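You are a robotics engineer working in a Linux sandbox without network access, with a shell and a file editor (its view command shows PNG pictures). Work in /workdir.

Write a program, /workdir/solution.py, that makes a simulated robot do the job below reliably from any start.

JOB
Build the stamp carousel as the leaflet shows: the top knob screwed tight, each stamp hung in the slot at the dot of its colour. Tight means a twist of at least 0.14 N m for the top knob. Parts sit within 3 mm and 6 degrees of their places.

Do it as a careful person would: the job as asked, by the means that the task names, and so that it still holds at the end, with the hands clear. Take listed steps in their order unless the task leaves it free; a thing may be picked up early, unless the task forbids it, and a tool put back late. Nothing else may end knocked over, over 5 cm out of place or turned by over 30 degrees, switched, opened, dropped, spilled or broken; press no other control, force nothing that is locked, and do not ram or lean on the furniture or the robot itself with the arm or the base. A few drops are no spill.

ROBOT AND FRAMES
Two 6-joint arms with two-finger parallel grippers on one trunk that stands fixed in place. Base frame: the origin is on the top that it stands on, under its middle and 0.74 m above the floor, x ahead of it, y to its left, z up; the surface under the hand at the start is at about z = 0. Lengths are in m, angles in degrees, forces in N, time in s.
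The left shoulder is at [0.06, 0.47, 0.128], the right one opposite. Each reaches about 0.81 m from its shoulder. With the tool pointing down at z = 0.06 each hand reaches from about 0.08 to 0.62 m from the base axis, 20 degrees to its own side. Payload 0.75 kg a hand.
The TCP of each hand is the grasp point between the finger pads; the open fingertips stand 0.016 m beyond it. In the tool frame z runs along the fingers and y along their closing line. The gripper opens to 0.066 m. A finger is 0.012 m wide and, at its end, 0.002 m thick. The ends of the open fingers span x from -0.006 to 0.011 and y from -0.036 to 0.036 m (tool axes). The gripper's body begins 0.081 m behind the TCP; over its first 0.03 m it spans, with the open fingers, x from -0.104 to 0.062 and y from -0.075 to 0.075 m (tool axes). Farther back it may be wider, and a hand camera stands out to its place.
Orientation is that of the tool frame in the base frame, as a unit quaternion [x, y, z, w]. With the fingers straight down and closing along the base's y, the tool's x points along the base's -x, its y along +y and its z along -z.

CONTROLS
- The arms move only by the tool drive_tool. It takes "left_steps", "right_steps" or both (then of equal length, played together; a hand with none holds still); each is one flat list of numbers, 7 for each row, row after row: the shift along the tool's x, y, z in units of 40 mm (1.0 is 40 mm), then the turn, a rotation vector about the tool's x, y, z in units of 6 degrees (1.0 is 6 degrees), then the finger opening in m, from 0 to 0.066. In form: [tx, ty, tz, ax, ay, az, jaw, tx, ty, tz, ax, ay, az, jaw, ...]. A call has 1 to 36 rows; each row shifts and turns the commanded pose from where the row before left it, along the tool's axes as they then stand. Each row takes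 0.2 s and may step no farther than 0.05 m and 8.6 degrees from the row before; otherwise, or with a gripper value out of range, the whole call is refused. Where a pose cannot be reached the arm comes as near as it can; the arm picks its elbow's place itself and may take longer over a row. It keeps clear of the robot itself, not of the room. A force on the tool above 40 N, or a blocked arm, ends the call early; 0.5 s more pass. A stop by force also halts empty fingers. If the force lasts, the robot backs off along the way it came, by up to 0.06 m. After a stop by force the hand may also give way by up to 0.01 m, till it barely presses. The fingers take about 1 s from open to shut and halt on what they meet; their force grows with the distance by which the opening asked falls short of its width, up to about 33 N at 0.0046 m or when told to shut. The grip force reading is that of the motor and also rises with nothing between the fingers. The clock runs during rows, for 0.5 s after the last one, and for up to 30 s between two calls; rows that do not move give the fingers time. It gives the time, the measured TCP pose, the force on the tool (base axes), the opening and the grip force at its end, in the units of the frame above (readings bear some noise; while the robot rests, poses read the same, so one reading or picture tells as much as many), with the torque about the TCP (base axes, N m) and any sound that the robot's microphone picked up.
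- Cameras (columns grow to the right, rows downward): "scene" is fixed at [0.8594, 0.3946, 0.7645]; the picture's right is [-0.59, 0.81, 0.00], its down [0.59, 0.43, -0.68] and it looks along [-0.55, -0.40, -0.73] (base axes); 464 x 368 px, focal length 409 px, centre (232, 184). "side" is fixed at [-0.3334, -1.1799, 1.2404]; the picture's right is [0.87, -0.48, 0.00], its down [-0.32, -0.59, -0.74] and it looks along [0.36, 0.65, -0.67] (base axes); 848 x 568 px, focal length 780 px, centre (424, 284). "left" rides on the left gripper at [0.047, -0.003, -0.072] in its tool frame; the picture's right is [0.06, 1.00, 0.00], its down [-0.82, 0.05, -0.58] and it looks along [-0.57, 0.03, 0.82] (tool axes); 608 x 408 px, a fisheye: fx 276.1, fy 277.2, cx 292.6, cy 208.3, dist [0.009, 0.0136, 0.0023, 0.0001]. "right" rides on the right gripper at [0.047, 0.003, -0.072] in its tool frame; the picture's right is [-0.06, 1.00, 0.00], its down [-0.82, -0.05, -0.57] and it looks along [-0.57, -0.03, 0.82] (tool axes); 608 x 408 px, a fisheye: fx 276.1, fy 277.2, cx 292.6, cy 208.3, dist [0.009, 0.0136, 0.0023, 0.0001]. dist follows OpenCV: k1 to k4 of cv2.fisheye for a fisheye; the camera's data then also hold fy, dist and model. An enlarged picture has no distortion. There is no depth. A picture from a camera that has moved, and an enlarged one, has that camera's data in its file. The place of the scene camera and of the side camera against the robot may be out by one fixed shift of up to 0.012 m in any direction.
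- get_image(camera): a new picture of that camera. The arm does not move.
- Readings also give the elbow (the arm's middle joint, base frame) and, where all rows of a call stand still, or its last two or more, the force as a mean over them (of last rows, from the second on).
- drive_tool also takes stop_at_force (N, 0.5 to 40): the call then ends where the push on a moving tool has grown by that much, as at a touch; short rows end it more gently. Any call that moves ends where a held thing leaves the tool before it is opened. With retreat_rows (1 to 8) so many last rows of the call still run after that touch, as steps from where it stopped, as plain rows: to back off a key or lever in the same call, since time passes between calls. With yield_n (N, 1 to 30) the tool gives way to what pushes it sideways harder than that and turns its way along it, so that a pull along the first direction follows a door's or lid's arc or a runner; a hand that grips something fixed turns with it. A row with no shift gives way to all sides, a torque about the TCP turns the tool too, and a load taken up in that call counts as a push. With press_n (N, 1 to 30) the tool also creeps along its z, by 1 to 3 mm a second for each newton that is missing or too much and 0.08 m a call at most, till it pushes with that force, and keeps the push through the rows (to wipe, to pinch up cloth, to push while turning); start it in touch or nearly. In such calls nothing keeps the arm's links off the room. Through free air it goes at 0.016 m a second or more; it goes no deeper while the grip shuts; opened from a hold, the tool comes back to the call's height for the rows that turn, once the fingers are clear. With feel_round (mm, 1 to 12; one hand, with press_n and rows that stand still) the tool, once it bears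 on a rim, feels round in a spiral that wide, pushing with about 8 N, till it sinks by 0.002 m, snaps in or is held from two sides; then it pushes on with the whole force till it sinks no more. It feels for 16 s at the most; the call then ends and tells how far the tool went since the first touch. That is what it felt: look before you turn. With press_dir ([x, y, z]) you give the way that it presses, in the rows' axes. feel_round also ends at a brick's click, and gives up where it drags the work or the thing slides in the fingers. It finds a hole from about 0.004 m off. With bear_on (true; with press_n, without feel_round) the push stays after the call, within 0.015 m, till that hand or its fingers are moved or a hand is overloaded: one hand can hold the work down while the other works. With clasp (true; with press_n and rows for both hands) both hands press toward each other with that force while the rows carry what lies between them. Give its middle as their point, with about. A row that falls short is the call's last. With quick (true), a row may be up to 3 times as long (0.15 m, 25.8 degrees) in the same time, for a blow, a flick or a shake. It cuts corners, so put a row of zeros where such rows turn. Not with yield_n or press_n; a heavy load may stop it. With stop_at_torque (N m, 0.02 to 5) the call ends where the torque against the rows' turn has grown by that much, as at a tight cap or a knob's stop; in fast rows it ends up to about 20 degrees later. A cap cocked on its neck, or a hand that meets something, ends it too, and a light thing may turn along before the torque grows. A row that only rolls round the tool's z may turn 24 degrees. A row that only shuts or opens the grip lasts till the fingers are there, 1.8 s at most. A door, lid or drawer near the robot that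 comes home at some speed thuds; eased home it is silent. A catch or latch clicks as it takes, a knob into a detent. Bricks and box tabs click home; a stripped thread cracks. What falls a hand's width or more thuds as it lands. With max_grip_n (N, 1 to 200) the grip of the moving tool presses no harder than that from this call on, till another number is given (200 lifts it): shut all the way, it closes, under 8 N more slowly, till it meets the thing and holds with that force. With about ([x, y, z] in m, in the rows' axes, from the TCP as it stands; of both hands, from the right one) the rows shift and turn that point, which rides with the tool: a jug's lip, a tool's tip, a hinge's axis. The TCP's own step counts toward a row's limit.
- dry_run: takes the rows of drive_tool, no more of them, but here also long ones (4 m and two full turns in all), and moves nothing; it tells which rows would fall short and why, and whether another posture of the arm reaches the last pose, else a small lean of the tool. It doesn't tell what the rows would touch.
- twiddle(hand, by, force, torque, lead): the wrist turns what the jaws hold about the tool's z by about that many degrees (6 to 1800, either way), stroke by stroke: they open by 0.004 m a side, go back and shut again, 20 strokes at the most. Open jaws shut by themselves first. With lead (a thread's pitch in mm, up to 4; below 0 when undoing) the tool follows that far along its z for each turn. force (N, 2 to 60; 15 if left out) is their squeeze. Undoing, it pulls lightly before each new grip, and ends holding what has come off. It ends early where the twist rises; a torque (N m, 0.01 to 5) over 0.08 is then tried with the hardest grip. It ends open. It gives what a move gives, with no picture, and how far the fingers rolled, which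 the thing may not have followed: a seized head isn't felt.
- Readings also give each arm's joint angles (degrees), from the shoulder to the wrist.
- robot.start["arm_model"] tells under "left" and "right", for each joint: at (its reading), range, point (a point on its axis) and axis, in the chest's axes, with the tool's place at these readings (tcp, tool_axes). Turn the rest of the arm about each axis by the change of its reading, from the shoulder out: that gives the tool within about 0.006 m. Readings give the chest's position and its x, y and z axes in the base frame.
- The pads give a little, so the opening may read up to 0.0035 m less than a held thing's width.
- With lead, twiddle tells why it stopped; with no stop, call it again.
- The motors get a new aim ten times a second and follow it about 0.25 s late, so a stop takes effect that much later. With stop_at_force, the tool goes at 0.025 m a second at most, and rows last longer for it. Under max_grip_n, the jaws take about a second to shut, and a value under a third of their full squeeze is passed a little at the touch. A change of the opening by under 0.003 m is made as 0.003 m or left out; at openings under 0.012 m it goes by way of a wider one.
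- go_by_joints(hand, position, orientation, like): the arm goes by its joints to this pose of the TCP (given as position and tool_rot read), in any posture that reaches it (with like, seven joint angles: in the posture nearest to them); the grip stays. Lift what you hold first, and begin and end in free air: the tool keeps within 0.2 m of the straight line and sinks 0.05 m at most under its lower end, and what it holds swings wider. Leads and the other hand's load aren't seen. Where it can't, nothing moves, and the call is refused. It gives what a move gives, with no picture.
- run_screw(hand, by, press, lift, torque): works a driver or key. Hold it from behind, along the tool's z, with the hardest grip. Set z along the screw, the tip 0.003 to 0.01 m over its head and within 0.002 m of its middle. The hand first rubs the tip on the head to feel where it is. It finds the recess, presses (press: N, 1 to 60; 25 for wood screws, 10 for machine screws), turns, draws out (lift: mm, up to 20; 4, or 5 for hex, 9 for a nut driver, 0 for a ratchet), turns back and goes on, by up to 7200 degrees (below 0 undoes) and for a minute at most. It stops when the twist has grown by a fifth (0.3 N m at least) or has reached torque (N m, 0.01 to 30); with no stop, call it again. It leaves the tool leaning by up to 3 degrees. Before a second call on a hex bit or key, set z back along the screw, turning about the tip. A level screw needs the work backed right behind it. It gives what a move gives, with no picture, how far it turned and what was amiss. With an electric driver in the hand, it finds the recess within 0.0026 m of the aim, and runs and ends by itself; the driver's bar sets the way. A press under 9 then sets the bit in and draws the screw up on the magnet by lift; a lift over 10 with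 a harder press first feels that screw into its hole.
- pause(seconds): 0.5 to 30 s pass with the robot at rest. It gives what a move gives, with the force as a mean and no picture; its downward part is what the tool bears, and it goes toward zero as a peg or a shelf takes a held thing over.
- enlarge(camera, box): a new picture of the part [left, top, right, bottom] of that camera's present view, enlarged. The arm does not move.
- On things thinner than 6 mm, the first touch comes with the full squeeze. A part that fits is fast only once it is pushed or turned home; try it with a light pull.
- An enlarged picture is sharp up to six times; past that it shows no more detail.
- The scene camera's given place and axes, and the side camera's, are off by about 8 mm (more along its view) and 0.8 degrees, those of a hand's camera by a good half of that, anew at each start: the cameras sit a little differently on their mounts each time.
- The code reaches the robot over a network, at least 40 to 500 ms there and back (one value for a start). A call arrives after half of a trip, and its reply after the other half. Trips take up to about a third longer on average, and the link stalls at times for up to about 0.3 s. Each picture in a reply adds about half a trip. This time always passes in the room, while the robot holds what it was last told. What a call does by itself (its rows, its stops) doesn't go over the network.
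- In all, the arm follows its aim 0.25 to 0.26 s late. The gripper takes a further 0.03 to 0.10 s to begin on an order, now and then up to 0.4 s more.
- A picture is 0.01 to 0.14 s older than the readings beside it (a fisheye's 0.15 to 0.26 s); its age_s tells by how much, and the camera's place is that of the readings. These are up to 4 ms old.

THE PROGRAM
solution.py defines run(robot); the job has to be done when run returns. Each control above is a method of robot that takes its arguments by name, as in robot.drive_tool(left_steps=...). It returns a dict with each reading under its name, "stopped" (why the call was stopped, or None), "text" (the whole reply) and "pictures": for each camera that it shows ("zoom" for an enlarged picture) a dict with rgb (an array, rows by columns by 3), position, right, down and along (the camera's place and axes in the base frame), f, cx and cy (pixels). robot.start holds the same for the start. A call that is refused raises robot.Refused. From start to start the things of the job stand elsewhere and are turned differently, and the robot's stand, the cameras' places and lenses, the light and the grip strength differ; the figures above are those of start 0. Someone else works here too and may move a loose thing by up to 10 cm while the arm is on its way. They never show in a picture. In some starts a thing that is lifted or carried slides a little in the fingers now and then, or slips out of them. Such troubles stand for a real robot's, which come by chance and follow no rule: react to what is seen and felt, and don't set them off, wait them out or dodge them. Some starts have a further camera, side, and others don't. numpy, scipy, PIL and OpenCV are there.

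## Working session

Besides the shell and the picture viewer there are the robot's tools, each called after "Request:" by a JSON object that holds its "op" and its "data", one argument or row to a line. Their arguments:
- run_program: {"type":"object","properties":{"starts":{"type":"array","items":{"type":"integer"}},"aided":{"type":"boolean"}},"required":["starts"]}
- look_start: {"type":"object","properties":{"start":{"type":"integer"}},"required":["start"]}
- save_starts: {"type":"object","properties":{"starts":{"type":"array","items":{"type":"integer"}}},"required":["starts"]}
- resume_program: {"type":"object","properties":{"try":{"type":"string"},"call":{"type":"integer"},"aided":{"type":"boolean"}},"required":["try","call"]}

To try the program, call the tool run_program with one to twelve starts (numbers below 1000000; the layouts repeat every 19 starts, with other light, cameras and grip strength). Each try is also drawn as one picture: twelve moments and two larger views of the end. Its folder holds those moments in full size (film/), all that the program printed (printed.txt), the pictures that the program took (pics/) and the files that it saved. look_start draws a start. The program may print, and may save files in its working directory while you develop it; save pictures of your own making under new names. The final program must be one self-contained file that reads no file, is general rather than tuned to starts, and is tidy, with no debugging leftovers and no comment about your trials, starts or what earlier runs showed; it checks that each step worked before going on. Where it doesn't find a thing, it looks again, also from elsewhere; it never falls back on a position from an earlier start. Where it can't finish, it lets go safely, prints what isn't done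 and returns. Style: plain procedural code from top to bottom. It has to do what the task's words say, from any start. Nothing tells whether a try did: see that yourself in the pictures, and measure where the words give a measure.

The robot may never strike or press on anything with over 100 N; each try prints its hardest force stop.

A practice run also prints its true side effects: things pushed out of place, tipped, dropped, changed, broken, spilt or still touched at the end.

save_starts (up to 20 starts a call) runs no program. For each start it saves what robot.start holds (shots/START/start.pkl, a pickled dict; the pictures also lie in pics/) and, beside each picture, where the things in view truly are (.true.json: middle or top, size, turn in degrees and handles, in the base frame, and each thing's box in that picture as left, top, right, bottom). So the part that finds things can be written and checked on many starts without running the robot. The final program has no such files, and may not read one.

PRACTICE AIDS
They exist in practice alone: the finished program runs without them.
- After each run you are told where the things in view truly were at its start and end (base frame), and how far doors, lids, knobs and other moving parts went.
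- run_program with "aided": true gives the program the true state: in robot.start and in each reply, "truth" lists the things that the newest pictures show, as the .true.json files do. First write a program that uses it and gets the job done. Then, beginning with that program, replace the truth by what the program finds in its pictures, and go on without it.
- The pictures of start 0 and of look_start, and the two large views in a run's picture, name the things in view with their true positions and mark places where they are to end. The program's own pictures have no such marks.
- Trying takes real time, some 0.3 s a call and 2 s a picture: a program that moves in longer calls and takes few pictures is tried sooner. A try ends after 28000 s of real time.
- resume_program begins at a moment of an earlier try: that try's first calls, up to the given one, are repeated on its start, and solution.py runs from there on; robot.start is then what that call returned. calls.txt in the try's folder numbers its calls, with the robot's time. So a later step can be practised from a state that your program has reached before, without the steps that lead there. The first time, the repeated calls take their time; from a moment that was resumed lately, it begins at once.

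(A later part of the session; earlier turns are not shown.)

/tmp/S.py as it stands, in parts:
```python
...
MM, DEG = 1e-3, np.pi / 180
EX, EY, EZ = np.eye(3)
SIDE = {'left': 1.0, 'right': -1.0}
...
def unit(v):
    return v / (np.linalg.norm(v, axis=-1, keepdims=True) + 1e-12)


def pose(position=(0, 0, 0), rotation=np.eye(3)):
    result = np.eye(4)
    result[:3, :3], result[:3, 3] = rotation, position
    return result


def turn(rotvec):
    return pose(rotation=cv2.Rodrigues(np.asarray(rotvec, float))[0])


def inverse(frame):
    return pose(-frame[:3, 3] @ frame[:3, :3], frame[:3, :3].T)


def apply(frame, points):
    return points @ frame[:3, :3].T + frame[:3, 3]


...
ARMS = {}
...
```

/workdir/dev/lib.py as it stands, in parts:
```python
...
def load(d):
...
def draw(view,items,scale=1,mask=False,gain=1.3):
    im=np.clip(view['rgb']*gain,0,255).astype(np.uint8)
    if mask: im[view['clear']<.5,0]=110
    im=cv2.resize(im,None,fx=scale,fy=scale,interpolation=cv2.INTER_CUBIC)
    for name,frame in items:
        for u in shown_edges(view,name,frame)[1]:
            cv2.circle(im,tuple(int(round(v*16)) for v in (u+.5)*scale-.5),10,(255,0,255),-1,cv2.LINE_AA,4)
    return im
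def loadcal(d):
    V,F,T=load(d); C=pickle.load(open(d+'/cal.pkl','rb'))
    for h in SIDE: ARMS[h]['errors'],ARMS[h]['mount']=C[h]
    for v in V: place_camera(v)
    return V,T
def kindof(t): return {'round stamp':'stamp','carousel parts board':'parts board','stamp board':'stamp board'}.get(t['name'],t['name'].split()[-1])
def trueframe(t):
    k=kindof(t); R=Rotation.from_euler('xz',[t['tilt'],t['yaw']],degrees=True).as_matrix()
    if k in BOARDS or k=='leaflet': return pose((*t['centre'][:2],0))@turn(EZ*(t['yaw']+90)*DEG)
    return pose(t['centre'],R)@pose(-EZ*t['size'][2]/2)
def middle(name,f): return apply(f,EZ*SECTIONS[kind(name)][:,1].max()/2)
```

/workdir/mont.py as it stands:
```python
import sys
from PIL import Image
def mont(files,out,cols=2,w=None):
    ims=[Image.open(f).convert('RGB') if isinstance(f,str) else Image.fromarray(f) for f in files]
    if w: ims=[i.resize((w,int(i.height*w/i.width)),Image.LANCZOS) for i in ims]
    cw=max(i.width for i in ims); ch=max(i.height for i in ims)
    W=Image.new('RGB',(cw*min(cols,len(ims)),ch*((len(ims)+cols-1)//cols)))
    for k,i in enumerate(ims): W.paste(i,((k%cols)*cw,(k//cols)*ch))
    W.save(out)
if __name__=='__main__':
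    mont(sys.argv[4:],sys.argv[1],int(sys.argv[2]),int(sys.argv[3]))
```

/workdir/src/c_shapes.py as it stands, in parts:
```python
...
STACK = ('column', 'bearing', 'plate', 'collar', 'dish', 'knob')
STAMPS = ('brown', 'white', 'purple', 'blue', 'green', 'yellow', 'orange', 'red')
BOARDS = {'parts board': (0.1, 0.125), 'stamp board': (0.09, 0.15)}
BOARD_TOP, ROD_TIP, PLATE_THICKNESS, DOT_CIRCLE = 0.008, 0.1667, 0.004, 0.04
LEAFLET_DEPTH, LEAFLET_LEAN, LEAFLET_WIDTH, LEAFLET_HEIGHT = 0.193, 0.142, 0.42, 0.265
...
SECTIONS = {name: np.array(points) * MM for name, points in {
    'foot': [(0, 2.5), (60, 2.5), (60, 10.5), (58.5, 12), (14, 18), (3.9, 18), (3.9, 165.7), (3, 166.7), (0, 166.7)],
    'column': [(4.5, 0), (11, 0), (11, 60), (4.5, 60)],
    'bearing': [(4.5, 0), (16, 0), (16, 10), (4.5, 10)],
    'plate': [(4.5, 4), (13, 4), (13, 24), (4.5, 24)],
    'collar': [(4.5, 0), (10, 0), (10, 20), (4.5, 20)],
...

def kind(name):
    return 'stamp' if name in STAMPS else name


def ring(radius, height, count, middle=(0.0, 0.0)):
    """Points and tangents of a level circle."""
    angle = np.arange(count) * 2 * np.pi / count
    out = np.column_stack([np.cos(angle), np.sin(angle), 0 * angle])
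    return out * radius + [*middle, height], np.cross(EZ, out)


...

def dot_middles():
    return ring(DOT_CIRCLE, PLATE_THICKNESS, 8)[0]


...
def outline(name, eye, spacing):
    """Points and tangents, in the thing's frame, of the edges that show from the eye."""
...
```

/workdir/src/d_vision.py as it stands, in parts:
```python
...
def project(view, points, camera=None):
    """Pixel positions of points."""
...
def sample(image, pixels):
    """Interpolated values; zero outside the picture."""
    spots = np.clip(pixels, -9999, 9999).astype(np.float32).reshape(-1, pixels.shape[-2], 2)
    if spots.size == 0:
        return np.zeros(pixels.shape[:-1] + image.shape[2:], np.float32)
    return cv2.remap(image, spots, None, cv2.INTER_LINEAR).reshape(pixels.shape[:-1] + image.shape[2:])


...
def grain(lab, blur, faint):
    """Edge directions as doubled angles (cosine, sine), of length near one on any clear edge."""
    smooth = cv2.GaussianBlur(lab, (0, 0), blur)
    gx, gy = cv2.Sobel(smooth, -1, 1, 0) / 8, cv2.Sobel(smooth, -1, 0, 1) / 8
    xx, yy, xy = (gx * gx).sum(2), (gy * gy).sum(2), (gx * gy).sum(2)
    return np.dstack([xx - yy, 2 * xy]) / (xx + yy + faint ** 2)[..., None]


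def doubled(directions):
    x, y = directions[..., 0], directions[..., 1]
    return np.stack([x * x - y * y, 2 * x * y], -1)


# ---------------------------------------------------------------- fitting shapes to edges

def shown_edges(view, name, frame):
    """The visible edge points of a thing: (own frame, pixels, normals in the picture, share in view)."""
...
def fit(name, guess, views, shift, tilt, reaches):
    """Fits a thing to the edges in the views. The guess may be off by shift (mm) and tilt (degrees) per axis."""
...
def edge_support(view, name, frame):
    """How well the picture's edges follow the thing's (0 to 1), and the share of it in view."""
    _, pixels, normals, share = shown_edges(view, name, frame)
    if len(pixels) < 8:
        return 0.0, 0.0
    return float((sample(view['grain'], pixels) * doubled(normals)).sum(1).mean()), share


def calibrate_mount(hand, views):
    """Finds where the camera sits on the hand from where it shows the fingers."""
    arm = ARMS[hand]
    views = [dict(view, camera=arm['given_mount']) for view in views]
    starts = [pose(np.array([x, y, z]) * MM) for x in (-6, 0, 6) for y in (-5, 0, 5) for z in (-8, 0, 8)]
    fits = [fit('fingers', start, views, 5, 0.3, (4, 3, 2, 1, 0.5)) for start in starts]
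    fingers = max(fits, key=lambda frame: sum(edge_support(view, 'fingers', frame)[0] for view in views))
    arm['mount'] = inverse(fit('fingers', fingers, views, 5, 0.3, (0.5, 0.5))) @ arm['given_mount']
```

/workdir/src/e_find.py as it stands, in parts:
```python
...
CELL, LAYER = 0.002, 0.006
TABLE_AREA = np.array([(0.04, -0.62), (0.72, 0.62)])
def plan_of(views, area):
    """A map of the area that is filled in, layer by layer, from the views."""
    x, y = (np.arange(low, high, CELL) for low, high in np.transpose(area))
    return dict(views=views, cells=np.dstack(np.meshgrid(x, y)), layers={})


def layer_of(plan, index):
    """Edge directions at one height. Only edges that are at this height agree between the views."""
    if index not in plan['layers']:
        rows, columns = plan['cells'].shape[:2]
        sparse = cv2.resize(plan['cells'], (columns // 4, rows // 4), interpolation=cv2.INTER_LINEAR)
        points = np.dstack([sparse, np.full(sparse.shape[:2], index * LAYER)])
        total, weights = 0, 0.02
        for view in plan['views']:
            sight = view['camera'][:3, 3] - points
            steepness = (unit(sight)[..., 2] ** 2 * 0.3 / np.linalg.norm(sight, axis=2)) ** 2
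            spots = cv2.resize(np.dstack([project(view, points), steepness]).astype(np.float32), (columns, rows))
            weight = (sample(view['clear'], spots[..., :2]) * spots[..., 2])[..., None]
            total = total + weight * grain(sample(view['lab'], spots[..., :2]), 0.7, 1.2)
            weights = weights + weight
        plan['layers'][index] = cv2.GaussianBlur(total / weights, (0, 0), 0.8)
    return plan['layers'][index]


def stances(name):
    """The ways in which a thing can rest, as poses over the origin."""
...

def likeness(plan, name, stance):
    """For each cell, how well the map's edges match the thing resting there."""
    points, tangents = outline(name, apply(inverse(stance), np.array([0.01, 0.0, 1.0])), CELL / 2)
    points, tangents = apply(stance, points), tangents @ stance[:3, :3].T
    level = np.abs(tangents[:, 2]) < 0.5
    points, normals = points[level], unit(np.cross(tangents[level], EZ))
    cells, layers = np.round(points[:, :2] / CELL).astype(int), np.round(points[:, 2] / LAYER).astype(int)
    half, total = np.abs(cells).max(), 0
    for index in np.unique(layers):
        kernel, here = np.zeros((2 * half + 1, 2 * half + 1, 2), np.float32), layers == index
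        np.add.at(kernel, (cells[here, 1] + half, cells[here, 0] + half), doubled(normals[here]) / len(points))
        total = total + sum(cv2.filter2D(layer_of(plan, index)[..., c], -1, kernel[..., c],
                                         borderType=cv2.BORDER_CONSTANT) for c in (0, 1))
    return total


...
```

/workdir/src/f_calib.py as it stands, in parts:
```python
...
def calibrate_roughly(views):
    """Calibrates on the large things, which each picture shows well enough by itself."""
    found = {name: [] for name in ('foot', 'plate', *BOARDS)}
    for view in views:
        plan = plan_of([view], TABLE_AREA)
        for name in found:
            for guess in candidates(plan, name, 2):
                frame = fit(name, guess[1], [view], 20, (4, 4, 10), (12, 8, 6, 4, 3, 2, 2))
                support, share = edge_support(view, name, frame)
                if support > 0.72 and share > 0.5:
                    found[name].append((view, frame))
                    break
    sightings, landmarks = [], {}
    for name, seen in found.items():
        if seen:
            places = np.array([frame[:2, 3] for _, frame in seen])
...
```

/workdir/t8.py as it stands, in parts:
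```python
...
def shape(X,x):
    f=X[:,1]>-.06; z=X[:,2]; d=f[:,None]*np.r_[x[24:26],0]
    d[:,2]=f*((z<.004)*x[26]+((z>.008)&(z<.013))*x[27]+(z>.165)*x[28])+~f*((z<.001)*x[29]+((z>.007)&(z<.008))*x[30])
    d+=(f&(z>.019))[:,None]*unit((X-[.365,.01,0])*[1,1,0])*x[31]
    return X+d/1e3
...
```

View /workdir/pics/a.png

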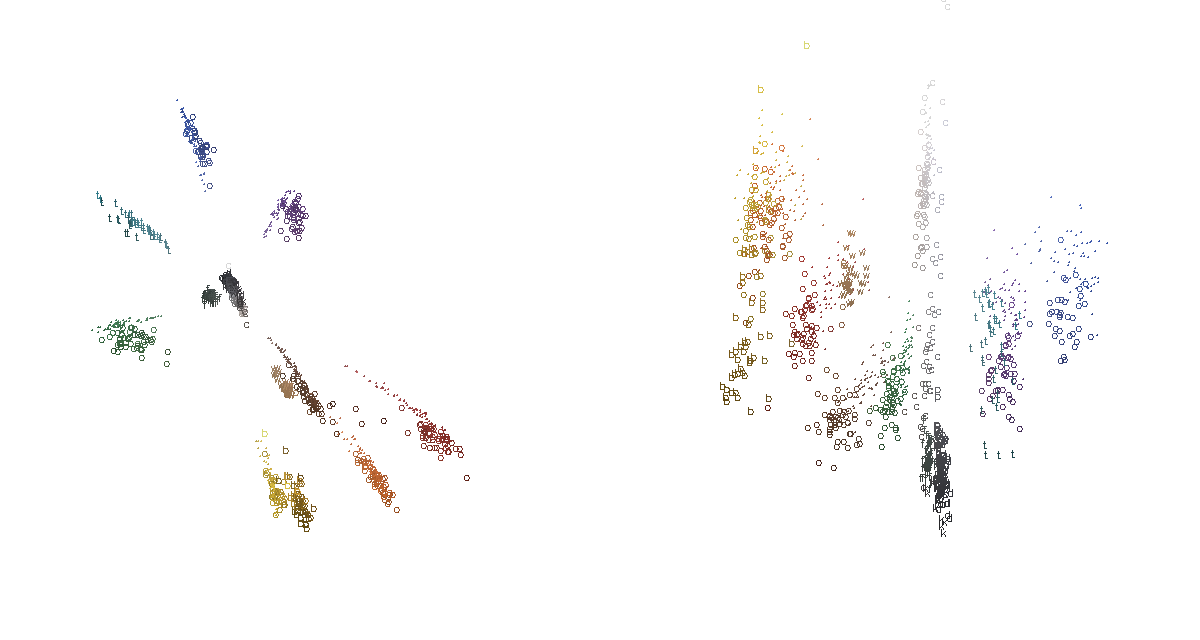

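```bash
cd /workdir && python3 - <<'EOF'
s=open('src/c_shapes.py').read()
s=s.replace('''

def kind(name):''','''
# Colours as multiples of the table's, with how far their brightness varies, and a circle (mm) inside the paint.
PAINTS = {'brown': ((0.65, 0.45, 0.35), 0.2), 'white': ((1.3, 1.27, 1.28), 0.15), 'purple': ((0.64, 0.44, 0.8), 0.2),
          'blue': ((0.41, 0.55, 0.96), 0.2), 'green': ((0.41, 0.71, 0.48), 0.2), 'yellow': ((1.25, 1.05, 0.36), 0.17),
          'orange': ((1.2, 0.66, 0.33), 0.17), 'red': ((0.92, 0.36, 0.31), 0.2), 'foot': ((0.42, 0.47, 0.45), 0.25),
          'column': ((0.9, 0.88, 0.88), 0.6), 'bearing': ((0.92, 0.7, 0.24), 0.4), 'plate': ((0.42, 0.43, 0.46), 0.25),
          'collar': ((0.42, 0.73, 0.8), 0.3), 'dish': ((0.38, 0.39, 0.42), 0.3), 'knob': ((0.36, 0.37, 0.39), 0.3)}
PATCHES = {'stamp': (9.5, 53), 'foot': (40, 14), 'column': (7.7, 50), 'bearing': (11, 7), 'plate': (25, 4),
           'collar': (7.3, 13), 'dish': (17, 5), 'knob': (11, 13)}


def kind(name):''')
s=s.replace('''def dot_middles():''','''def middle(name, frame):
    return apply(frame, EZ * SECTIONS[kind(name)][:, 1].max() / 2)


def patch(name):
    return ring(*np.array(PATCHES[kind(name)]) * MM, 16)[0]


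def dot_middles():''')
open('src/c_shapes.py','w').write(s)

s=open('src/d_vision.py').read()
s=s.replace('''# ---------------------------------------------------------------- fitting shapes''','''def learn_table_colour(hand, views):
    spots = np.array([(x, y, 0) for x in np.arange(0.1, 0.6, 0.01) for y in np.arange(-0.1, 0.1, 0.01)])
    colours = []
    for view in views:
        pixels = project(view, spots[spots[:, 0] < 0.25])
        colours.append(sample(view['rgb'], pixels)[sample(view['clear'], pixels) > 0.9])
    ARMS[hand]['table colour'] = np.median(np.concatenate(colours), axis=0)


def tints(view, pixels):
    """Logarithms of the colours, taken against the table's."""
    return np.log(sample(view['rgb'], pixels) / ARMS[view['hand']]['table colour'] + np.float32(0.05))


def paint_miss(name, tint):
    """Squared distance of tints from a paint; shade and gloss count less than hue."""
    colour, shade = PAINTS[name]
    paint = np.log(np.array(colour) + 0.05)
    hue = unit(paint - paint.mean())
    strength = hue @ paint
    scales = np.array([np.full(3, 1 / 3) / shade, hue / (0.05 + 0.22 * strength),
                       np.cross(hue, unit(np.ones(3))) / (0.05 + 0.04 * strength)])
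    return (((tint - paint) @ scales.T) ** 2).sum(-1)


def paint_match(name, tint):
    return 1 / (1 + (paint_miss(name, tint) / 9) ** 2)


# ---------------------------------------------------------------- fitting shapes''')
s=s.replace("""    spots = np.array([(x, y, 0) for x in np.arange(0.1, 0.6, 0.01) for y in np.arange(-0.1, 0.1, 0.01)])
    colours = []
    for view in views:
        pixels = project(view, spots[spots[:, 0] < 0.25])
""","""    spots = np.array([(x, y, 0) for x in np.arange(0.08, 0.22, 0.01) for y in np.arange(-0.12, 0.12, 0.01)])
    colours = []
    for view in views:
        pixels = project(view, spots)
""")
s=s.replace('''def calibrate_mount''','''def quality(name, frame, views):
    """How well the views show this thing in this pose, by edges and paint (0 to 1)."""
    total, weights = 0.0, 0.3
    for view in views:
        support, share = edge_support(view, name, frame)
        if name in PAINTS and share > 0:
            pixels = project(view, apply(frame, patch(name)))
            seen = sample(view['clear'], pixels) > 0.9
            support *= 0.2 + 0.8 * np.percentile(paint_match(name, tints(view, pixels[seen])), 60) if seen.any() else 0.6
        total, weights = total + support * share, weights + share
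    return total / max(weights - 0.3, 0.3)


def calibrate_mount''')
s=s.replace("""    total, weights = 0.0, 0.3
""","""    total = weights = 0.0
""").replace("max(weights - 0.3, 0.3)","max(weights, 0.4)")
open('src/d_vision.py','w').write(s)

s=open('src/e_find.py').read()
s=s.replace('''    """Edge directions at one height. Only edges that are at this height agree between the views."""''','''    """Edge directions and tints at one height. Only what is at this height agrees between the views."""''')
s=s.replace('''            total = total + weight * grain(sample(view['lab'], spots[..., :2]), 0.7, 1.2)
''','''            total = total + weight * np.dstack([grain(sample(view['lab'], spots[..., :2]), 0.7, 1.2),
                                                tints(view, spots[..., :2])])
''')
a=s.index('def likeness')
s=s[:a]+'''def gathered(image, points, values):
    """For each cell, the sum over the points around it of the image times the point's value."""
    cells = np.round(points[:, :2] / CELL).astype(int)
    half = np.abs(cells).max()
    kernel = np.zeros((2 * half + 1, 2 * half + 1), np.float32)
    np.add.at(kernel, (cells[:, 1] + half, cells[:, 0] + half), values)
    return cv2.filter2D(image.astype(np.float32), -1, kernel, borderType=cv2.BORDER_CONSTANT)


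def likeness(plan, name, stance):
    """For each cell, how well the map matches the thing resting there."""
    points, tangents = outline(name, apply(inverse(stance), np.array([0.01, 0.0, 1.0])), CELL / 2)
    points, tangents = apply(stance, points), tangents @ stance[:3, :3].T
    flat = np.abs(tangents[:, 2]) < 0.5
    points, values = points[flat], doubled(unit(np.cross(tangents[flat], EZ))) / flat.sum()
    layers = np.round(points[:, 2] / LAYER).astype(int)
    score = sum(gathered(layer_of(plan, index)[..., c], points[layers == index], values[layers == index, c])
                for index in np.unique(layers) for c in (0, 1))
    if name in PAINTS:
        points = apply(stance, patch(name))
        index = round(points[:, 2].mean() / LAYER)
        if (name, index) not in plan['paints']:
            plan['paints'][name, index] = paint_match(name, layer_of(plan, index)[..., 2:])
        score *= 0.2 + 0.8 * gathered(plan['paints'][name, index], points, 1 / len(points))
    return score


def candidates(plan, name, count):
    """The most likely poses of a thing, the best first."""
    ways = stances(name)
    scores = np.array([likeness(plan, name, stance) for stance in ways])
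    best, result = scores.max(0), []
    for _ in range(count):
        row, column = np.unravel_index(best.argmax(), best.shape)
        result.append(pose((*plan['cells'][row, column], 0)) @ ways[scores[:, row, column].argmax()])
        cv2.circle(best, (int(column), int(row)), 7, -1, -1)
    return result


def best_views(views, name, frame):
    """The few views that show most of the thing, and from nearest."""
    merits = [shown_edges(view, name, frame)[3] / np.linalg.norm(view['camera'][:3, 3] - frame[:3, 3]) ** 3
              for view in views]
    return [views[i] for i in np.argsort(merits)[::-1][:5] if merits[i] > 0.25 * max(merits)]


def variants(name, frame):
    """Poses that look alike from afar: upside down, or propped on a board's edge."""
    if name not in ('bearing', 'dish', 'knob') or abs(frame[2, 2]) < 0.5:
        return [frame]
    centre = pose(middle(name, np.eye(4)))
    flips = [0] if name == 'bearing' else [0, np.pi]
    leans = [np.zeros(3)] + list(ring(20 * DEG, 0, 5)[0])
    flat = pose(middle(name, frame))
    return [frame] + [flat @ turn(lean) @ turn(EX * flip) @ inverse(centre) for lean in leans for flip in flips]


def refine(name, guess, views, reach):
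    """The best fit of a resting thing that is within about reach (mm) of the guess, and its quality."""
    reaches = [r for r in (8, 5, 3, 2, 1.2, 0.7) if r <= reach]
    if name not in STACK + STAMPS:
        frame = fit(name, guess, views, (20, 20, 0.5), (0.2, 0.2, 5), reaches)
        return quality(name, frame, views), frame
    tilt = 12 if name in ('bearing', 'dish', 'knob') else 2
    frames = [fit(name, start, views, (20, 20, 4), (tilt, tilt, 10), reaches) for start in variants(name, guess)]
    return max(((quality(name, frame, views), frame) for frame in frames), key=lambda pair: pair[0])


def find(plan, name):
    """The pose of a thing in the mapped area, or None. Places that other things fill are passed over."""
    others = [other for other in WORLD if other != name and other not in BOARDS]
    guesses = [guess for guess in candidates(plan, name, 12)
               if name not in STACK + STAMPS or distances(middle(name, guess)[None], others).min() > 2 * MM]
    fits = [refine(name, guess, best_views(plan['views'], name, guess), 8)
            for guess in guesses[:3 if name in PAINTS else 6]]
    LOGQ.append((name,sorted([round(f[0],2) for f in fits])[::-1]))
    merit, frame = max(fits, key=lambda pair: pair[0], default=(0, None))
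    return frame if merit > 0.3 else None

LOGQ=[]
'''
s=s.replace("layers={})","layers={}, paints={})")
open('src/e_find.py','w').write(s)
s=open('src/f_calib.py').read()
s=s.replace("guess[1]","guess")
open('src/f_calib.py','w').write(s)
EOF
cat > src/g_room.py <<'EOF'
# ---------------------------------------------------------------- room to move

WORLD = {}

# Cylinders (radius, bottom, top) in mm that enclose each thing.
HULLS = {name: np.array(parts) * MM for name, parts in {
    'foot': [(60, 0, 13), (40, 0, 16), (15, 0, 18), (4, 0, 167)], 'column': [(11, 0, 60)], 'bearing': [(16, 0, 10)],
    'plate': [(80, 0, 5), (13, 0, 24)], 'collar': [(10, 0, 20)], 'dish': [(27, 0, 16), (8, 0, 20)],
    'knob': [(9, 0, 6), (15, 6, 22)], 'stamp': [(15, 0, 16), (4.5, 0, 64), (12, 44, 64)]}.items()}


def outside(*excesses):
    """Signed distance from a shape that is bounded in several directions at right angles."""
    excesses = np.array(excesses)
    return np.linalg.norm(np.maximum(excesses, 0), axis=0) + np.minimum(excesses.max(0), 0)


def distances(points, names):
    """How far each point is from the nearest of these things."""
    result = np.ones(len(points))
    for name in names:
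        x, y, z = apply(inverse(WORLD[name]), points).T
        if name in BOARDS:
            gaps = [outside(np.abs(x) - BOARDS[name][0], np.abs(y) - BOARDS[name][1], z - BOARD_TOP)]
        elif name == 'leaflet':
            before = (z * LEAFLET_LEAN - (x + LEAFLET_DEPTH / 2) * LEAFLET_HEIGHT) / np.hypot(LEAFLET_LEAN, LEAFLET_HEIGHT)
            gaps = [outside(np.max([before, z - LEAFLET_HEIGHT, x - LEAFLET_DEPTH / 2], axis=0),
                            np.abs(y) - LEAFLET_WIDTH / 2) - 6 * MM]
        else:
            gaps = [outside(np.hypot(x, y) - radius, np.maximum(bottom - z, z - top))
                    for radius, bottom, top in HULLS[kind(name)]]
        result = np.min([result] + gaps, axis=0)
    return result


EOF
sed -i '/^def middle/d' dev/lib.py
cat > t27.py <<'EOF'
from dev.lib import *
for d in sorted(glob.glob('runs/009*')):
    V,T=loadcal(d); t0=time.time(); WORLD.clear(); LOGQ.clear()
    for h in SIDE: learn_table_colour(h,[v for v in V if v['hand']==h])
    plan=plan_of(V,TABLE_AREA)
    for n in ('leaflet',*BOARDS,'foot','plate','dish','knob','collar',*STAMPS,'bearing','column'):
        f=find(plan,n)
        if f is not None: WORLD[n]=f
    out=[]
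    for n,q in LOGQ:
        s=f"{n[:4]} {q[0]*100:.0f}/{q[1]*100:.0f}"
        if n not in WORLD: s+=' MISSING'
        elif n in PAINTS:
            c=middle(n,WORLD[n]); t=min((t for t in T if kindof(t)==kind(n)),key=lambda t:np.linalg.norm(c-t['centre'])); e=c-t['centre']; dot=WORLD[n][:3,2]@trueframe(t)[:3,2]
            a=np.degrees(np.arccos(np.clip(abs(dot) if n in('column','collar','bearing') else dot,-1,1)))
            if np.linalg.norm(e[:2])>.009 or abs(e[2])>.002 or a>4: s+=f' !{np.round(e/MM)} {a:.0f}deg(t{t["tilt"]:.0f})'
        out.append(s)
    print(d[-2:],' '.join(out),round(time.time()-t0))
    pickle.dump(dict(WORLD),open(d+'/world.pkl','wb'))
EOF
python3 t27.py
```

```text
19 leaf 61/43 part 93/57 stam 89/68 foot 84/46 plat 81/10 dish 85/84 knob 96/25 ![-6. -3. -2.] 14deg(t0) coll 87/17 brow 58/40 whit 77/20 purp 77/19 blue 66/17 ![-6. -2.  0.] 23deg(t94) gree 68/20 yell 59/34 oran 66/24 red 71/22 bear 66/24 ![-4. -1.  1.] 8deg(t0) colu 53/23 36
21 leaf 58/55 part 91/58 stam 74/52 foot 83/42 plat 82/13 ![ 1. -2.  2.] 0deg(t0) dish 72/68 ![-3. -4. -1.] 34deg(t18) knob 95/21 coll 88/7 brow 52/35 whit 69/12 purp 66/25 blue 73/23 gree 61/23 yell 63/28 oran 78/32 red 70/24 bear 81/22 ![ 2. -2.  1.] 46deg(t28) colu 41/18 ![-1.  6.  5.] 4deg(t90) 35
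22 leaf 59/41 part 94/58 stam 89/65 foot 84/40 plat 83/12 dish 85/81 knob 96/19 ![ 4. -1. -1.] 6deg(t0) coll 85/5 brow 57/54 whit 72/28 purp 74/21 blue 71/21 gree 64/22 yell 66/45 oran 78/37 red 71/25 bear 88/23 colu 70/29 34
25 leaf 69/43 part 90/56 stam 82/56 foot 80/44 plat 83/15 dish 73/61 ![ 1.  4. -1.] 20deg(t13) knob 95/28 ![ 1.  4. -0.] 158deg(t180) coll 62/20 brow 54/53 whit 78/17 purp 71/21 ![-0.  4. -0.] 155deg(t94) blue 64/16 gree 69/19 yell 68/28 oran 64/28 red 77/16 bear 81/25 ![-4.  4. -0.] 4deg(t21) colu 60/9 33
26 leaf 64/49 part 94/63 stam 82/60 foot 83/38 plat 83/9 dish 79/76 knob 96/25 ![-6. -3. -2.] 15deg(t0) coll 84/16 brow 43/31 ![-3. -2.  1.] 28deg(t94) whit 69/39 purp 73/19 blue 15/14 MISSING gree 71/15 yell 63/35 oran 67/29 red 78/38 bear 85/28 ![-1. -2. -0.] 28deg(t18) colu 74/33 33Traceback (most recent call last):
  File "/workdir/t27.py", line 11, in <module>
    s=f"{n[:4]} {q[0]*100:.0f}/{q[1]*100:.0f}"
                                ~^^^
IndexError: list index out of range
```

```bash
cd /workdir && cat >> dev/lib.py <<'EOF'
def crop(view,name,frame,half=30,scale=4,plain=False):
    u=np.clip(project(view,middle(name,frame)[None])[0].astype(int),half,np.array(view['rgb'].shape[1::-1])-half)
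    return draw(view,[] if plain else [(name,frame)],scale)[(u[1]-half)*scale:(u[1]+half)*scale,(u[0]-half)*scale:(u[0]+half)*scale]
EOF
cat > t28.py <<'EOF'
from dev.lib import *
ims=[]
for d,n in [('19','blue'),('25','purple'),('21','bearing'),('21','dish'),('25','knob')]:
    d='runs/009_start'+d; V,T=loadcal(d); W=pickle.load(open(d+'/world.pkl','rb'))
    for h in SIDE: learn_table_colour(h,[v for v in V if v['hand']==h])
    c=middle(n,W[n]); t=min((t for t in T if kindof(t)==kind(n)),key=lambda t:np.linalg.norm(c-t['centre']))
    B=best_views(V,n,W[n]); g=fit(n,trueframe(t),B,(10,10,1),1,(5,3,2,1.2)); print(n,quality(n,W[n],B),quality(n,g,B),len(B))
    ims+=[crop(v,n,W[n],30,3) for v in B[:2]]+[crop(v,n,g,30,3) for v in B[:2]]+[crop(v,n,g,30,3,True) for v in B[:2]]
mont(ims,'pics/a.png',6)
EOF
python3 t28.py
```

```text
blue 0.6577051654701159 0.013709991120324283 5
purple 0.7132664357275048 0.03488916696183978 5
bearing 0.8107208075822634 0.6605016113045736 5
dish 0.7226295838944437 0.43565688249229345 5
knob 0.9465352103535908 0.6487050908374525 5
```

View /workdir/pics/a.png

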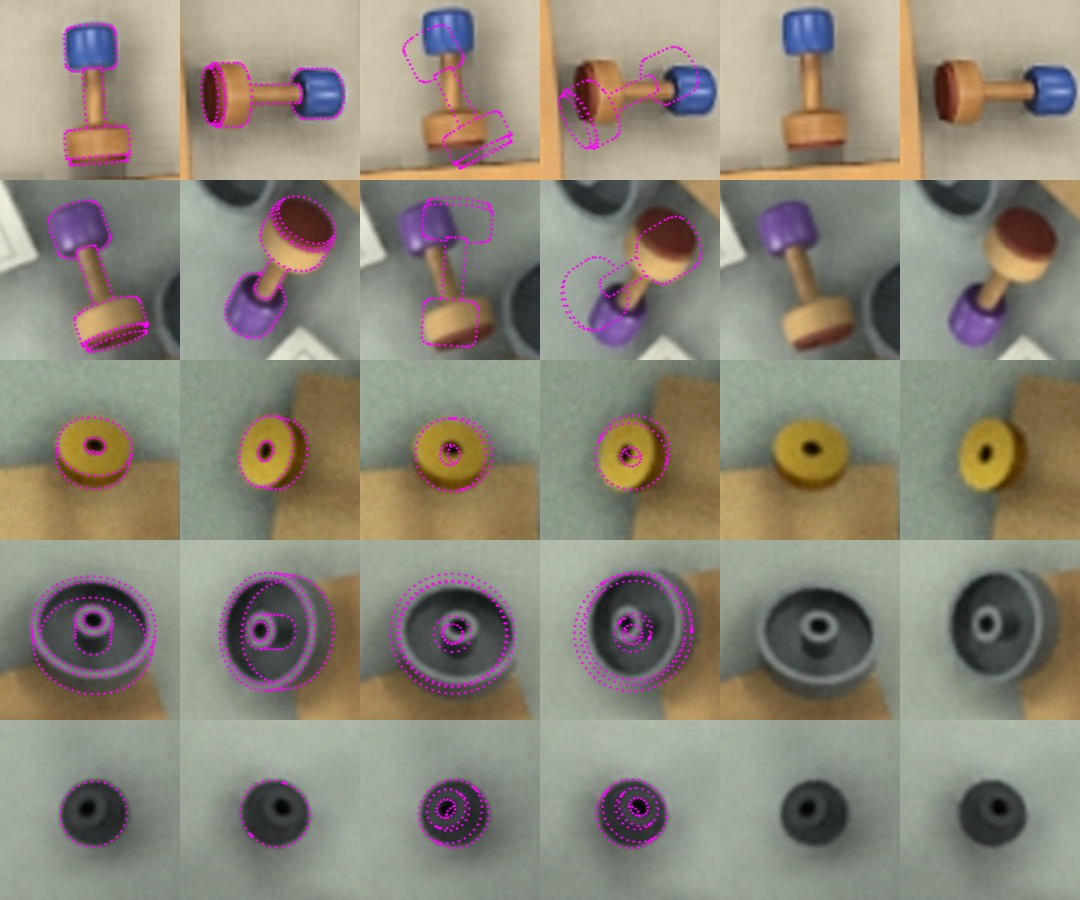

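```bash
cd /workdir && python3 - <<'EOF'
s=open('src/d_vision.py').read()
s=s.replace('''def calibrate_mount''','''def evidence(name, frame, views):
    """How much edge this pose explains. Unlike quality, it favours the pose that accounts for more detail."""
    total = 0.0
    for view in views:
        _, pixels, normals, _ = shown_edges(view, name, frame)
        total += ((sample(view['grain'], pixels) * doubled(normals)).sum(1) - 0.2).sum()
    return total


def calibrate_mount''')
open('src/d_vision.py','w').write(s)
s=open('src/e_find.py').read()
s=s.replace("""    return max(((quality(name, frame, views), frame) for frame in frames), key=lambda pair: pair[0])""",
"""    frame = max(frames, key=lambda frame: evidence(name, frame, views))
    return quality(name, frame, views), frame""")
s=s.replace("[::-1]))\n    merit","[::-1]+[0,0]))\n    merit")
open('src/e_find.py','w').write(s)
s=open('t27.py').read()
s=s.replace("a=np.degrees(np.arccos(np.clip(abs(dot) if n in('column','collar','bearing') else dot,-1,1)))","a=abs(np.degrees(np.arccos(WORLD[n][2,2]))-t['tilt'])")
open('t27.py','w').write(s)
EOF
python3 t27.py > /tmp/o.txt; cat /tmp/o.txt; python3 - <<'EOF'
import sys; sys.path.insert(0,'/workdir')
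from dev.lib import *
V,T=loadcal('/workdir/runs/009_start26'); ims=[]
for v in V[7:]:
    im=draw(v,[],1); u=project(v,np.array([[.12,-.345,.013]]))[0]; cv2.circle(im,tuple(u.astype(int).tolist()),30,(255,0,255),1); ims.append(im)
mont(ims[1:],'/workdir/pics/a.png',3,400)
EOF
```

```text
19 leaf 61/43 part 93/57 stam 89/68 foot 84/46 plat 81/10 dish 85/66 knob 61/25 ![-6. -3. -2.] 161deg(t0) coll 87/17 brow 58/40 whit 77/20 purp 77/19 blue 66/17 gree 68/20 yell 59/34 oran 66/24 red 71/22 bear 66/24 ![-4. -1.  1.] 8deg(t0) colu 53/23 34
21 leaf 58/55 part 91/58 stam 74/52 foot 83/42 plat 82/13 ![ 1. -2.  2.] 0deg(t0) dish 72/54 knob 61/19 ![-4. -3. -2.] 163deg(t0) coll 88/7 brow 52/35 whit 69/12 purp 66/25 blue 73/23 gree 61/23 yell 63/28 oran 78/32 red 70/24 bear 81/22 colu 41/18 ![-1.  6.  5.] 0deg(t90) 34
22 leaf 59/41 part 94/58 stam 89/65 foot 84/40 plat 83/12 dish 85/81 knob 61/17 ![ 4. -2. -2.] 163deg(t0) coll 85/5 brow 57/54 whit 72/28 purp 74/21 blue 71/21 gree 64/22 yell 66/45 oran 78/37 red 71/25 bear 88/23 colu 70/29 34
25 leaf 69/43 part 90/56 stam 82/56 foot 80/44 plat 83/15 dish 73/49 knob 65/28 coll 62/20 brow 54/53 whit 78/17 purp 71/21 blue 64/16 gree 69/19 yell 68/28 oran 64/28 red 77/16 bear 81/25 colu 60/9 36
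26 leaf 64/49 part 94/63 stam 82/60 foot 83/38 plat 83/9 dish 79/60 knob 63/23 ![-6. -3. -2.] 155deg(t0) coll 84/16 brow 43/31 whit 69/39 purp 73/19 blue 15/14 MISSING gree 71/15 yell 63/35 oran 67/29 red 78/38 bear 85/28 colu 74/33 36
29 leaf 62/60 part 92/61 stam 79/54 foot 79/38 plat 81/9 dish 86/41 knob 71/17 coll 87/0 brow 50/33 whit 69/28 purp 73/24 blue 71/24 gree 58/22 yell 73/35 oran 68/37 red 61/26 bear 90/22 colu 73/16 37
30 leaf 63/43 part 96/64 stam 87/68 foot 83/43 plat 82/12 dish 85/70 knob 61/19 ![ 6.  2. -3.] 162deg(t0) coll 86/5 brow 54/51 whit 68/19 purp 74/24 blue 72/23 gree 63/23 yell 71/48 oran 80/33 red 64/26 bear 88/23 colu 51/50 ![-14.   1.   7.] 2deg(t90) 38
31 leaf 69/43 part 91/61 stam 85/64 foot 83/83 plat 81/11 ![ 4. -2.  2.] 0deg(t0) dish 69/53 knob 52/31 ![-1. -3. -2.] 162deg(t0) coll 90/7 brow 57/32 whit 67/39 purp 68/16 blue 61/16 gree 66/16 yell 68/31 oran 60/30 red 78/18 bear 83/22 colu 65/25 36
33 leaf 65/41 part 92/63 stam 71/53 foot 82/40 plat 82/12 dish 80/55 knob 60/26 ![2. 3. 1.] 160deg(t0) coll 87/5 brow 61/27 whit 73/13 purp 71/16 blue 67/17 gree 71/16 yell 49/35 oran 63/26 red 68/23 bear 83/21 ![-2.  3.  0.] 4deg(t29) colu 74/20 37
35 leaf 65/64 part 89/54 stam 85/59 foot 83/40 plat 82/10 dish 88/60 knob 56/22 ![ 5.  0. -2.] 159deg(t0) coll 89/3 brow 50/50 whit 74/24 purp 70/21 blue 70/19 gree 63/19 yell 33/25 oran 30/25 ![ -5. 489.  -4.] 4deg(t0) red 68/34 bear 70/22 ![2. 2. 0.] 5deg(t0) colu 24/19 MISSING 37
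```

View /workdir/pics/a.png

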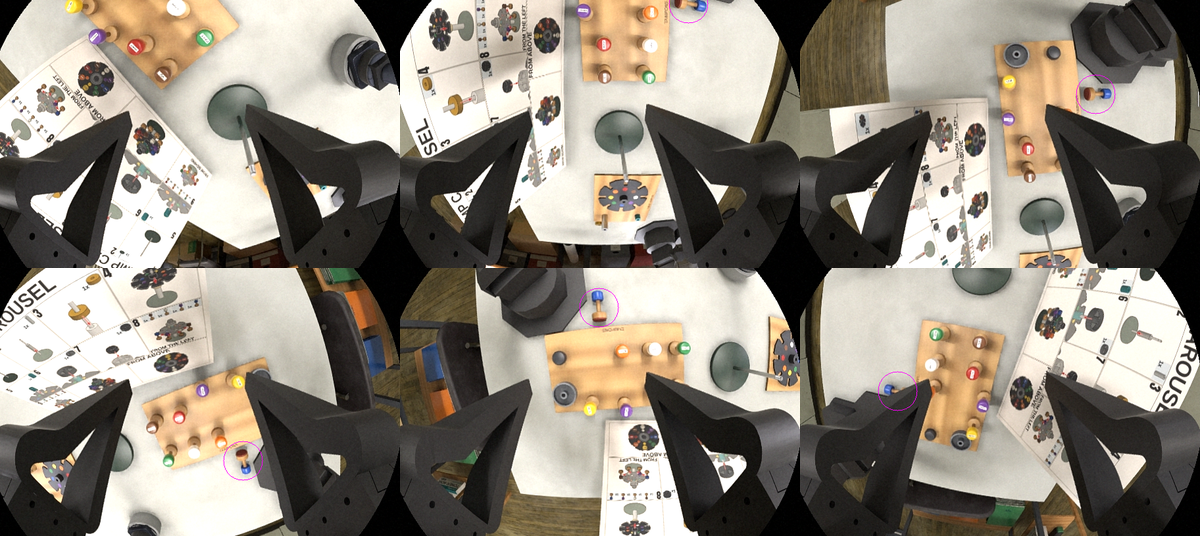

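```bash
cd /workdir && python3 - <<'EOF'
s=open('src/e_find.py').read()
s=s.replace('''    frame = max(frames, key=lambda frame: evidence(name, frame, views))
''','''    if name == 'knob' and abs(guess[2, 2]) >= 0.5:
        boss_up = max((f for f in frames if f[2, 2] < 0), key=lambda f: evidence(name, f, views), default=guess)
        flipped = hole_darkness(boss_up, views) > 0.25
        LOGH.append(hole_darkness(boss_up, views))
        frames = [f for f in frames if (f[2, 2] < 0) == flipped] or frames
    frame = max(frames, key=lambda frame: evidence(name, frame, views))
''')
s=s.replace('''def refine(''','''def hole_darkness(frame, views):
    """How much darker the mouth of a bore at the frame's origin looks than the face around it."""
    shades = [tints(view, project(view, apply(frame, np.vstack([ring(1.5 * MM, 0, 8)[0], ring(6.7 * MM, 0, 8)[0]]))))
              for view in views]
    return np.median([np.median(shade[8:]) - np.median(shade[:8]) for shade in shades])


def refine(''').replace("LOGQ=[]","LOGQ=[];LOGH=[]")
open('src/e_find.py','w').write(s)
s=open('t27.py').read()
s=s.replace("'collar',*STAMPS,'bearing','column'","'collar','blue','green','purple','red','yellow','orange','white','bearing','brown','column'").replace("LOGQ.clear()","LOGQ.clear(); LOGH.clear()").replace("round(time.time()-t0))","np.array(LOGH[:1]))").replace("glob.glob('runs/009*')","glob.glob('runs/009*'+(sys.argv[1:]+[''])[0])")
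open('t27.py','w').write(s)
EOF
(python3 t27.py '2?' > /tmp/o1.txt &  python3 t27.py '[13]?' > /tmp/o2.txt; wait); cat /tmp/o1.txt /tmp/o2.txt; python3 - <<'EOF'
import sys; sys.path.insert(0,'/workdir')
from dev.lib import *
d='/workdir/runs/009_start35'; V,T=loadcal(d); W=pickle.load(open(d+'/world.pkl','rb'))
mont([draw(V[i],[],1,gain=1) for i in (3,4,6,10,11,13)],'/workdir/pics/a.png',3,420)
EOF
```

```text
21 leaf 58/55 part 91/58 stam 74/52 foot 83/42 plat 82/13 ![ 1. -2.  2.] 0deg(t0) dish 72/54 knob 95/19 coll 88/7 blue 73/23 gree 61/23 purp 66/25 red 70/35 yell 63/28 oran 78/32 whit 69/12 bear 81/22 brow 52/35 colu 41/18 ![-1.  6.  5.] 0deg(t90) [0.05]
22 leaf 59/41 part 94/58 stam 89/65 foot 84/40 plat 83/12 dish 85/81 knob 96/17 ![ 4. -1. -1.] 6deg(t0) coll 85/5 blue 71/21 gree 64/22 purp 74/21 red 71/25 yell 66/45 oran 78/37 whit 72/28 bear 88/23 brow 57/36 colu 70/29 [0.01]
25 leaf 69/43 part 90/56 stam 82/56 foot 80/44 plat 83/15 dish 73/49 knob 65/28 coll 62/20 blue 64/16 gree 69/19 purp 71/21 red 77/37 yell 68/28 oran 64/18 whit 78/17 bear 81/25 brow 54/25 colu 60/9 [1.37]
26 leaf 64/49 part 94/63 stam 82/60 foot 83/38 plat 83/9 dish 79/60 knob 94/23 ![-6. -2. -1.] 11deg(t0) coll 84/16 blue 68/14 gree 71/15 purp 73/19 red 78/38 yell 63/35 oran 67/24 whit 69/39 bear 85/28 brow 56/23 colu 74/33 [-0.05]
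29 leaf 62/60 part 92/61 stam 79/54 foot 79/38 plat 81/9 dish 86/41 knob 71/17 coll 87/0 blue 71/24 gree 58/22 purp 73/24 red 61/26 yell 73/35 oran 68/37 whit 69/28 bear 90/22 brow 50/26 colu 73/16 [1.44]
19 leaf 61/43 part 93/57 stam 89/68 foot 84/46 plat 81/10 dish 85/66 knob 94/25 ![-7. -2. -1.] 12deg(t0) coll 87/17 blue 66/17 gree 68/20 purp 77/19 red 71/40 yell 59/34 oran 66/13 whit 77/20 bear 66/29 ![-4. -1.  1.] 8deg(t0) brow 58/25 colu 53/23 [0.01]
30 leaf 63/43 part 96/64 stam 87/68 foot 83/43 plat 82/12 dish 85/70 knob 93/19 ![ 6.  2. -1.] 8deg(t0) coll 86/5 blue 72/23 gree 63/23 purp 74/24 red 64/39 yell 71/48 oran 80/33 whit 68/19 bear 88/23 brow 54/29 colu 51/50 ![-14.   1.   7.] 2deg(t90) [0.01]
31 leaf 69/43 part 91/61 stam 85/64 foot 83/83 plat 81/11 ![ 4. -2.  2.] 0deg(t0) dish 69/53 knob 88/31 ![-2. -3. -2.] 12deg(t0) coll 90/7 blue 61/22 gree 66/16 purp 68/23 red 78/41 yell 68/31 oran 60/23 whit 67/39 bear 83/31 brow 57/24 colu 65/25 [-0.04]
33 leaf 65/41 part 92/63 stam 71/53 foot 82/40 plat 82/12 dish 80/55 knob 92/26 ![ 2.  2. -1.] 14deg(t0) coll 87/5 blue 67/17 gree 71/16 purp 71/16 red 68/42 yell 49/35 oran 63/39 whit 73/13 bear 83/21 ![-2.  3.  0.] 4deg(t29) brow 61/32 colu 74/20 [0.02]
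35 leaf 65/64 part 89/54 stam 85/59 foot 83/40 plat 82/10 dish 88/60 knob 89/22 ![ 5.  1. -1.] 13deg(t0) coll 89/3 blue 70/19 gree 63/19 purp 70/26 red 68/36 yell 73/25 oran 71/30 whit 74/24 bear 70/22 ![2. 2. 0.] 5deg(t0) brow 50/36 colu 77/24 [-0.]
```

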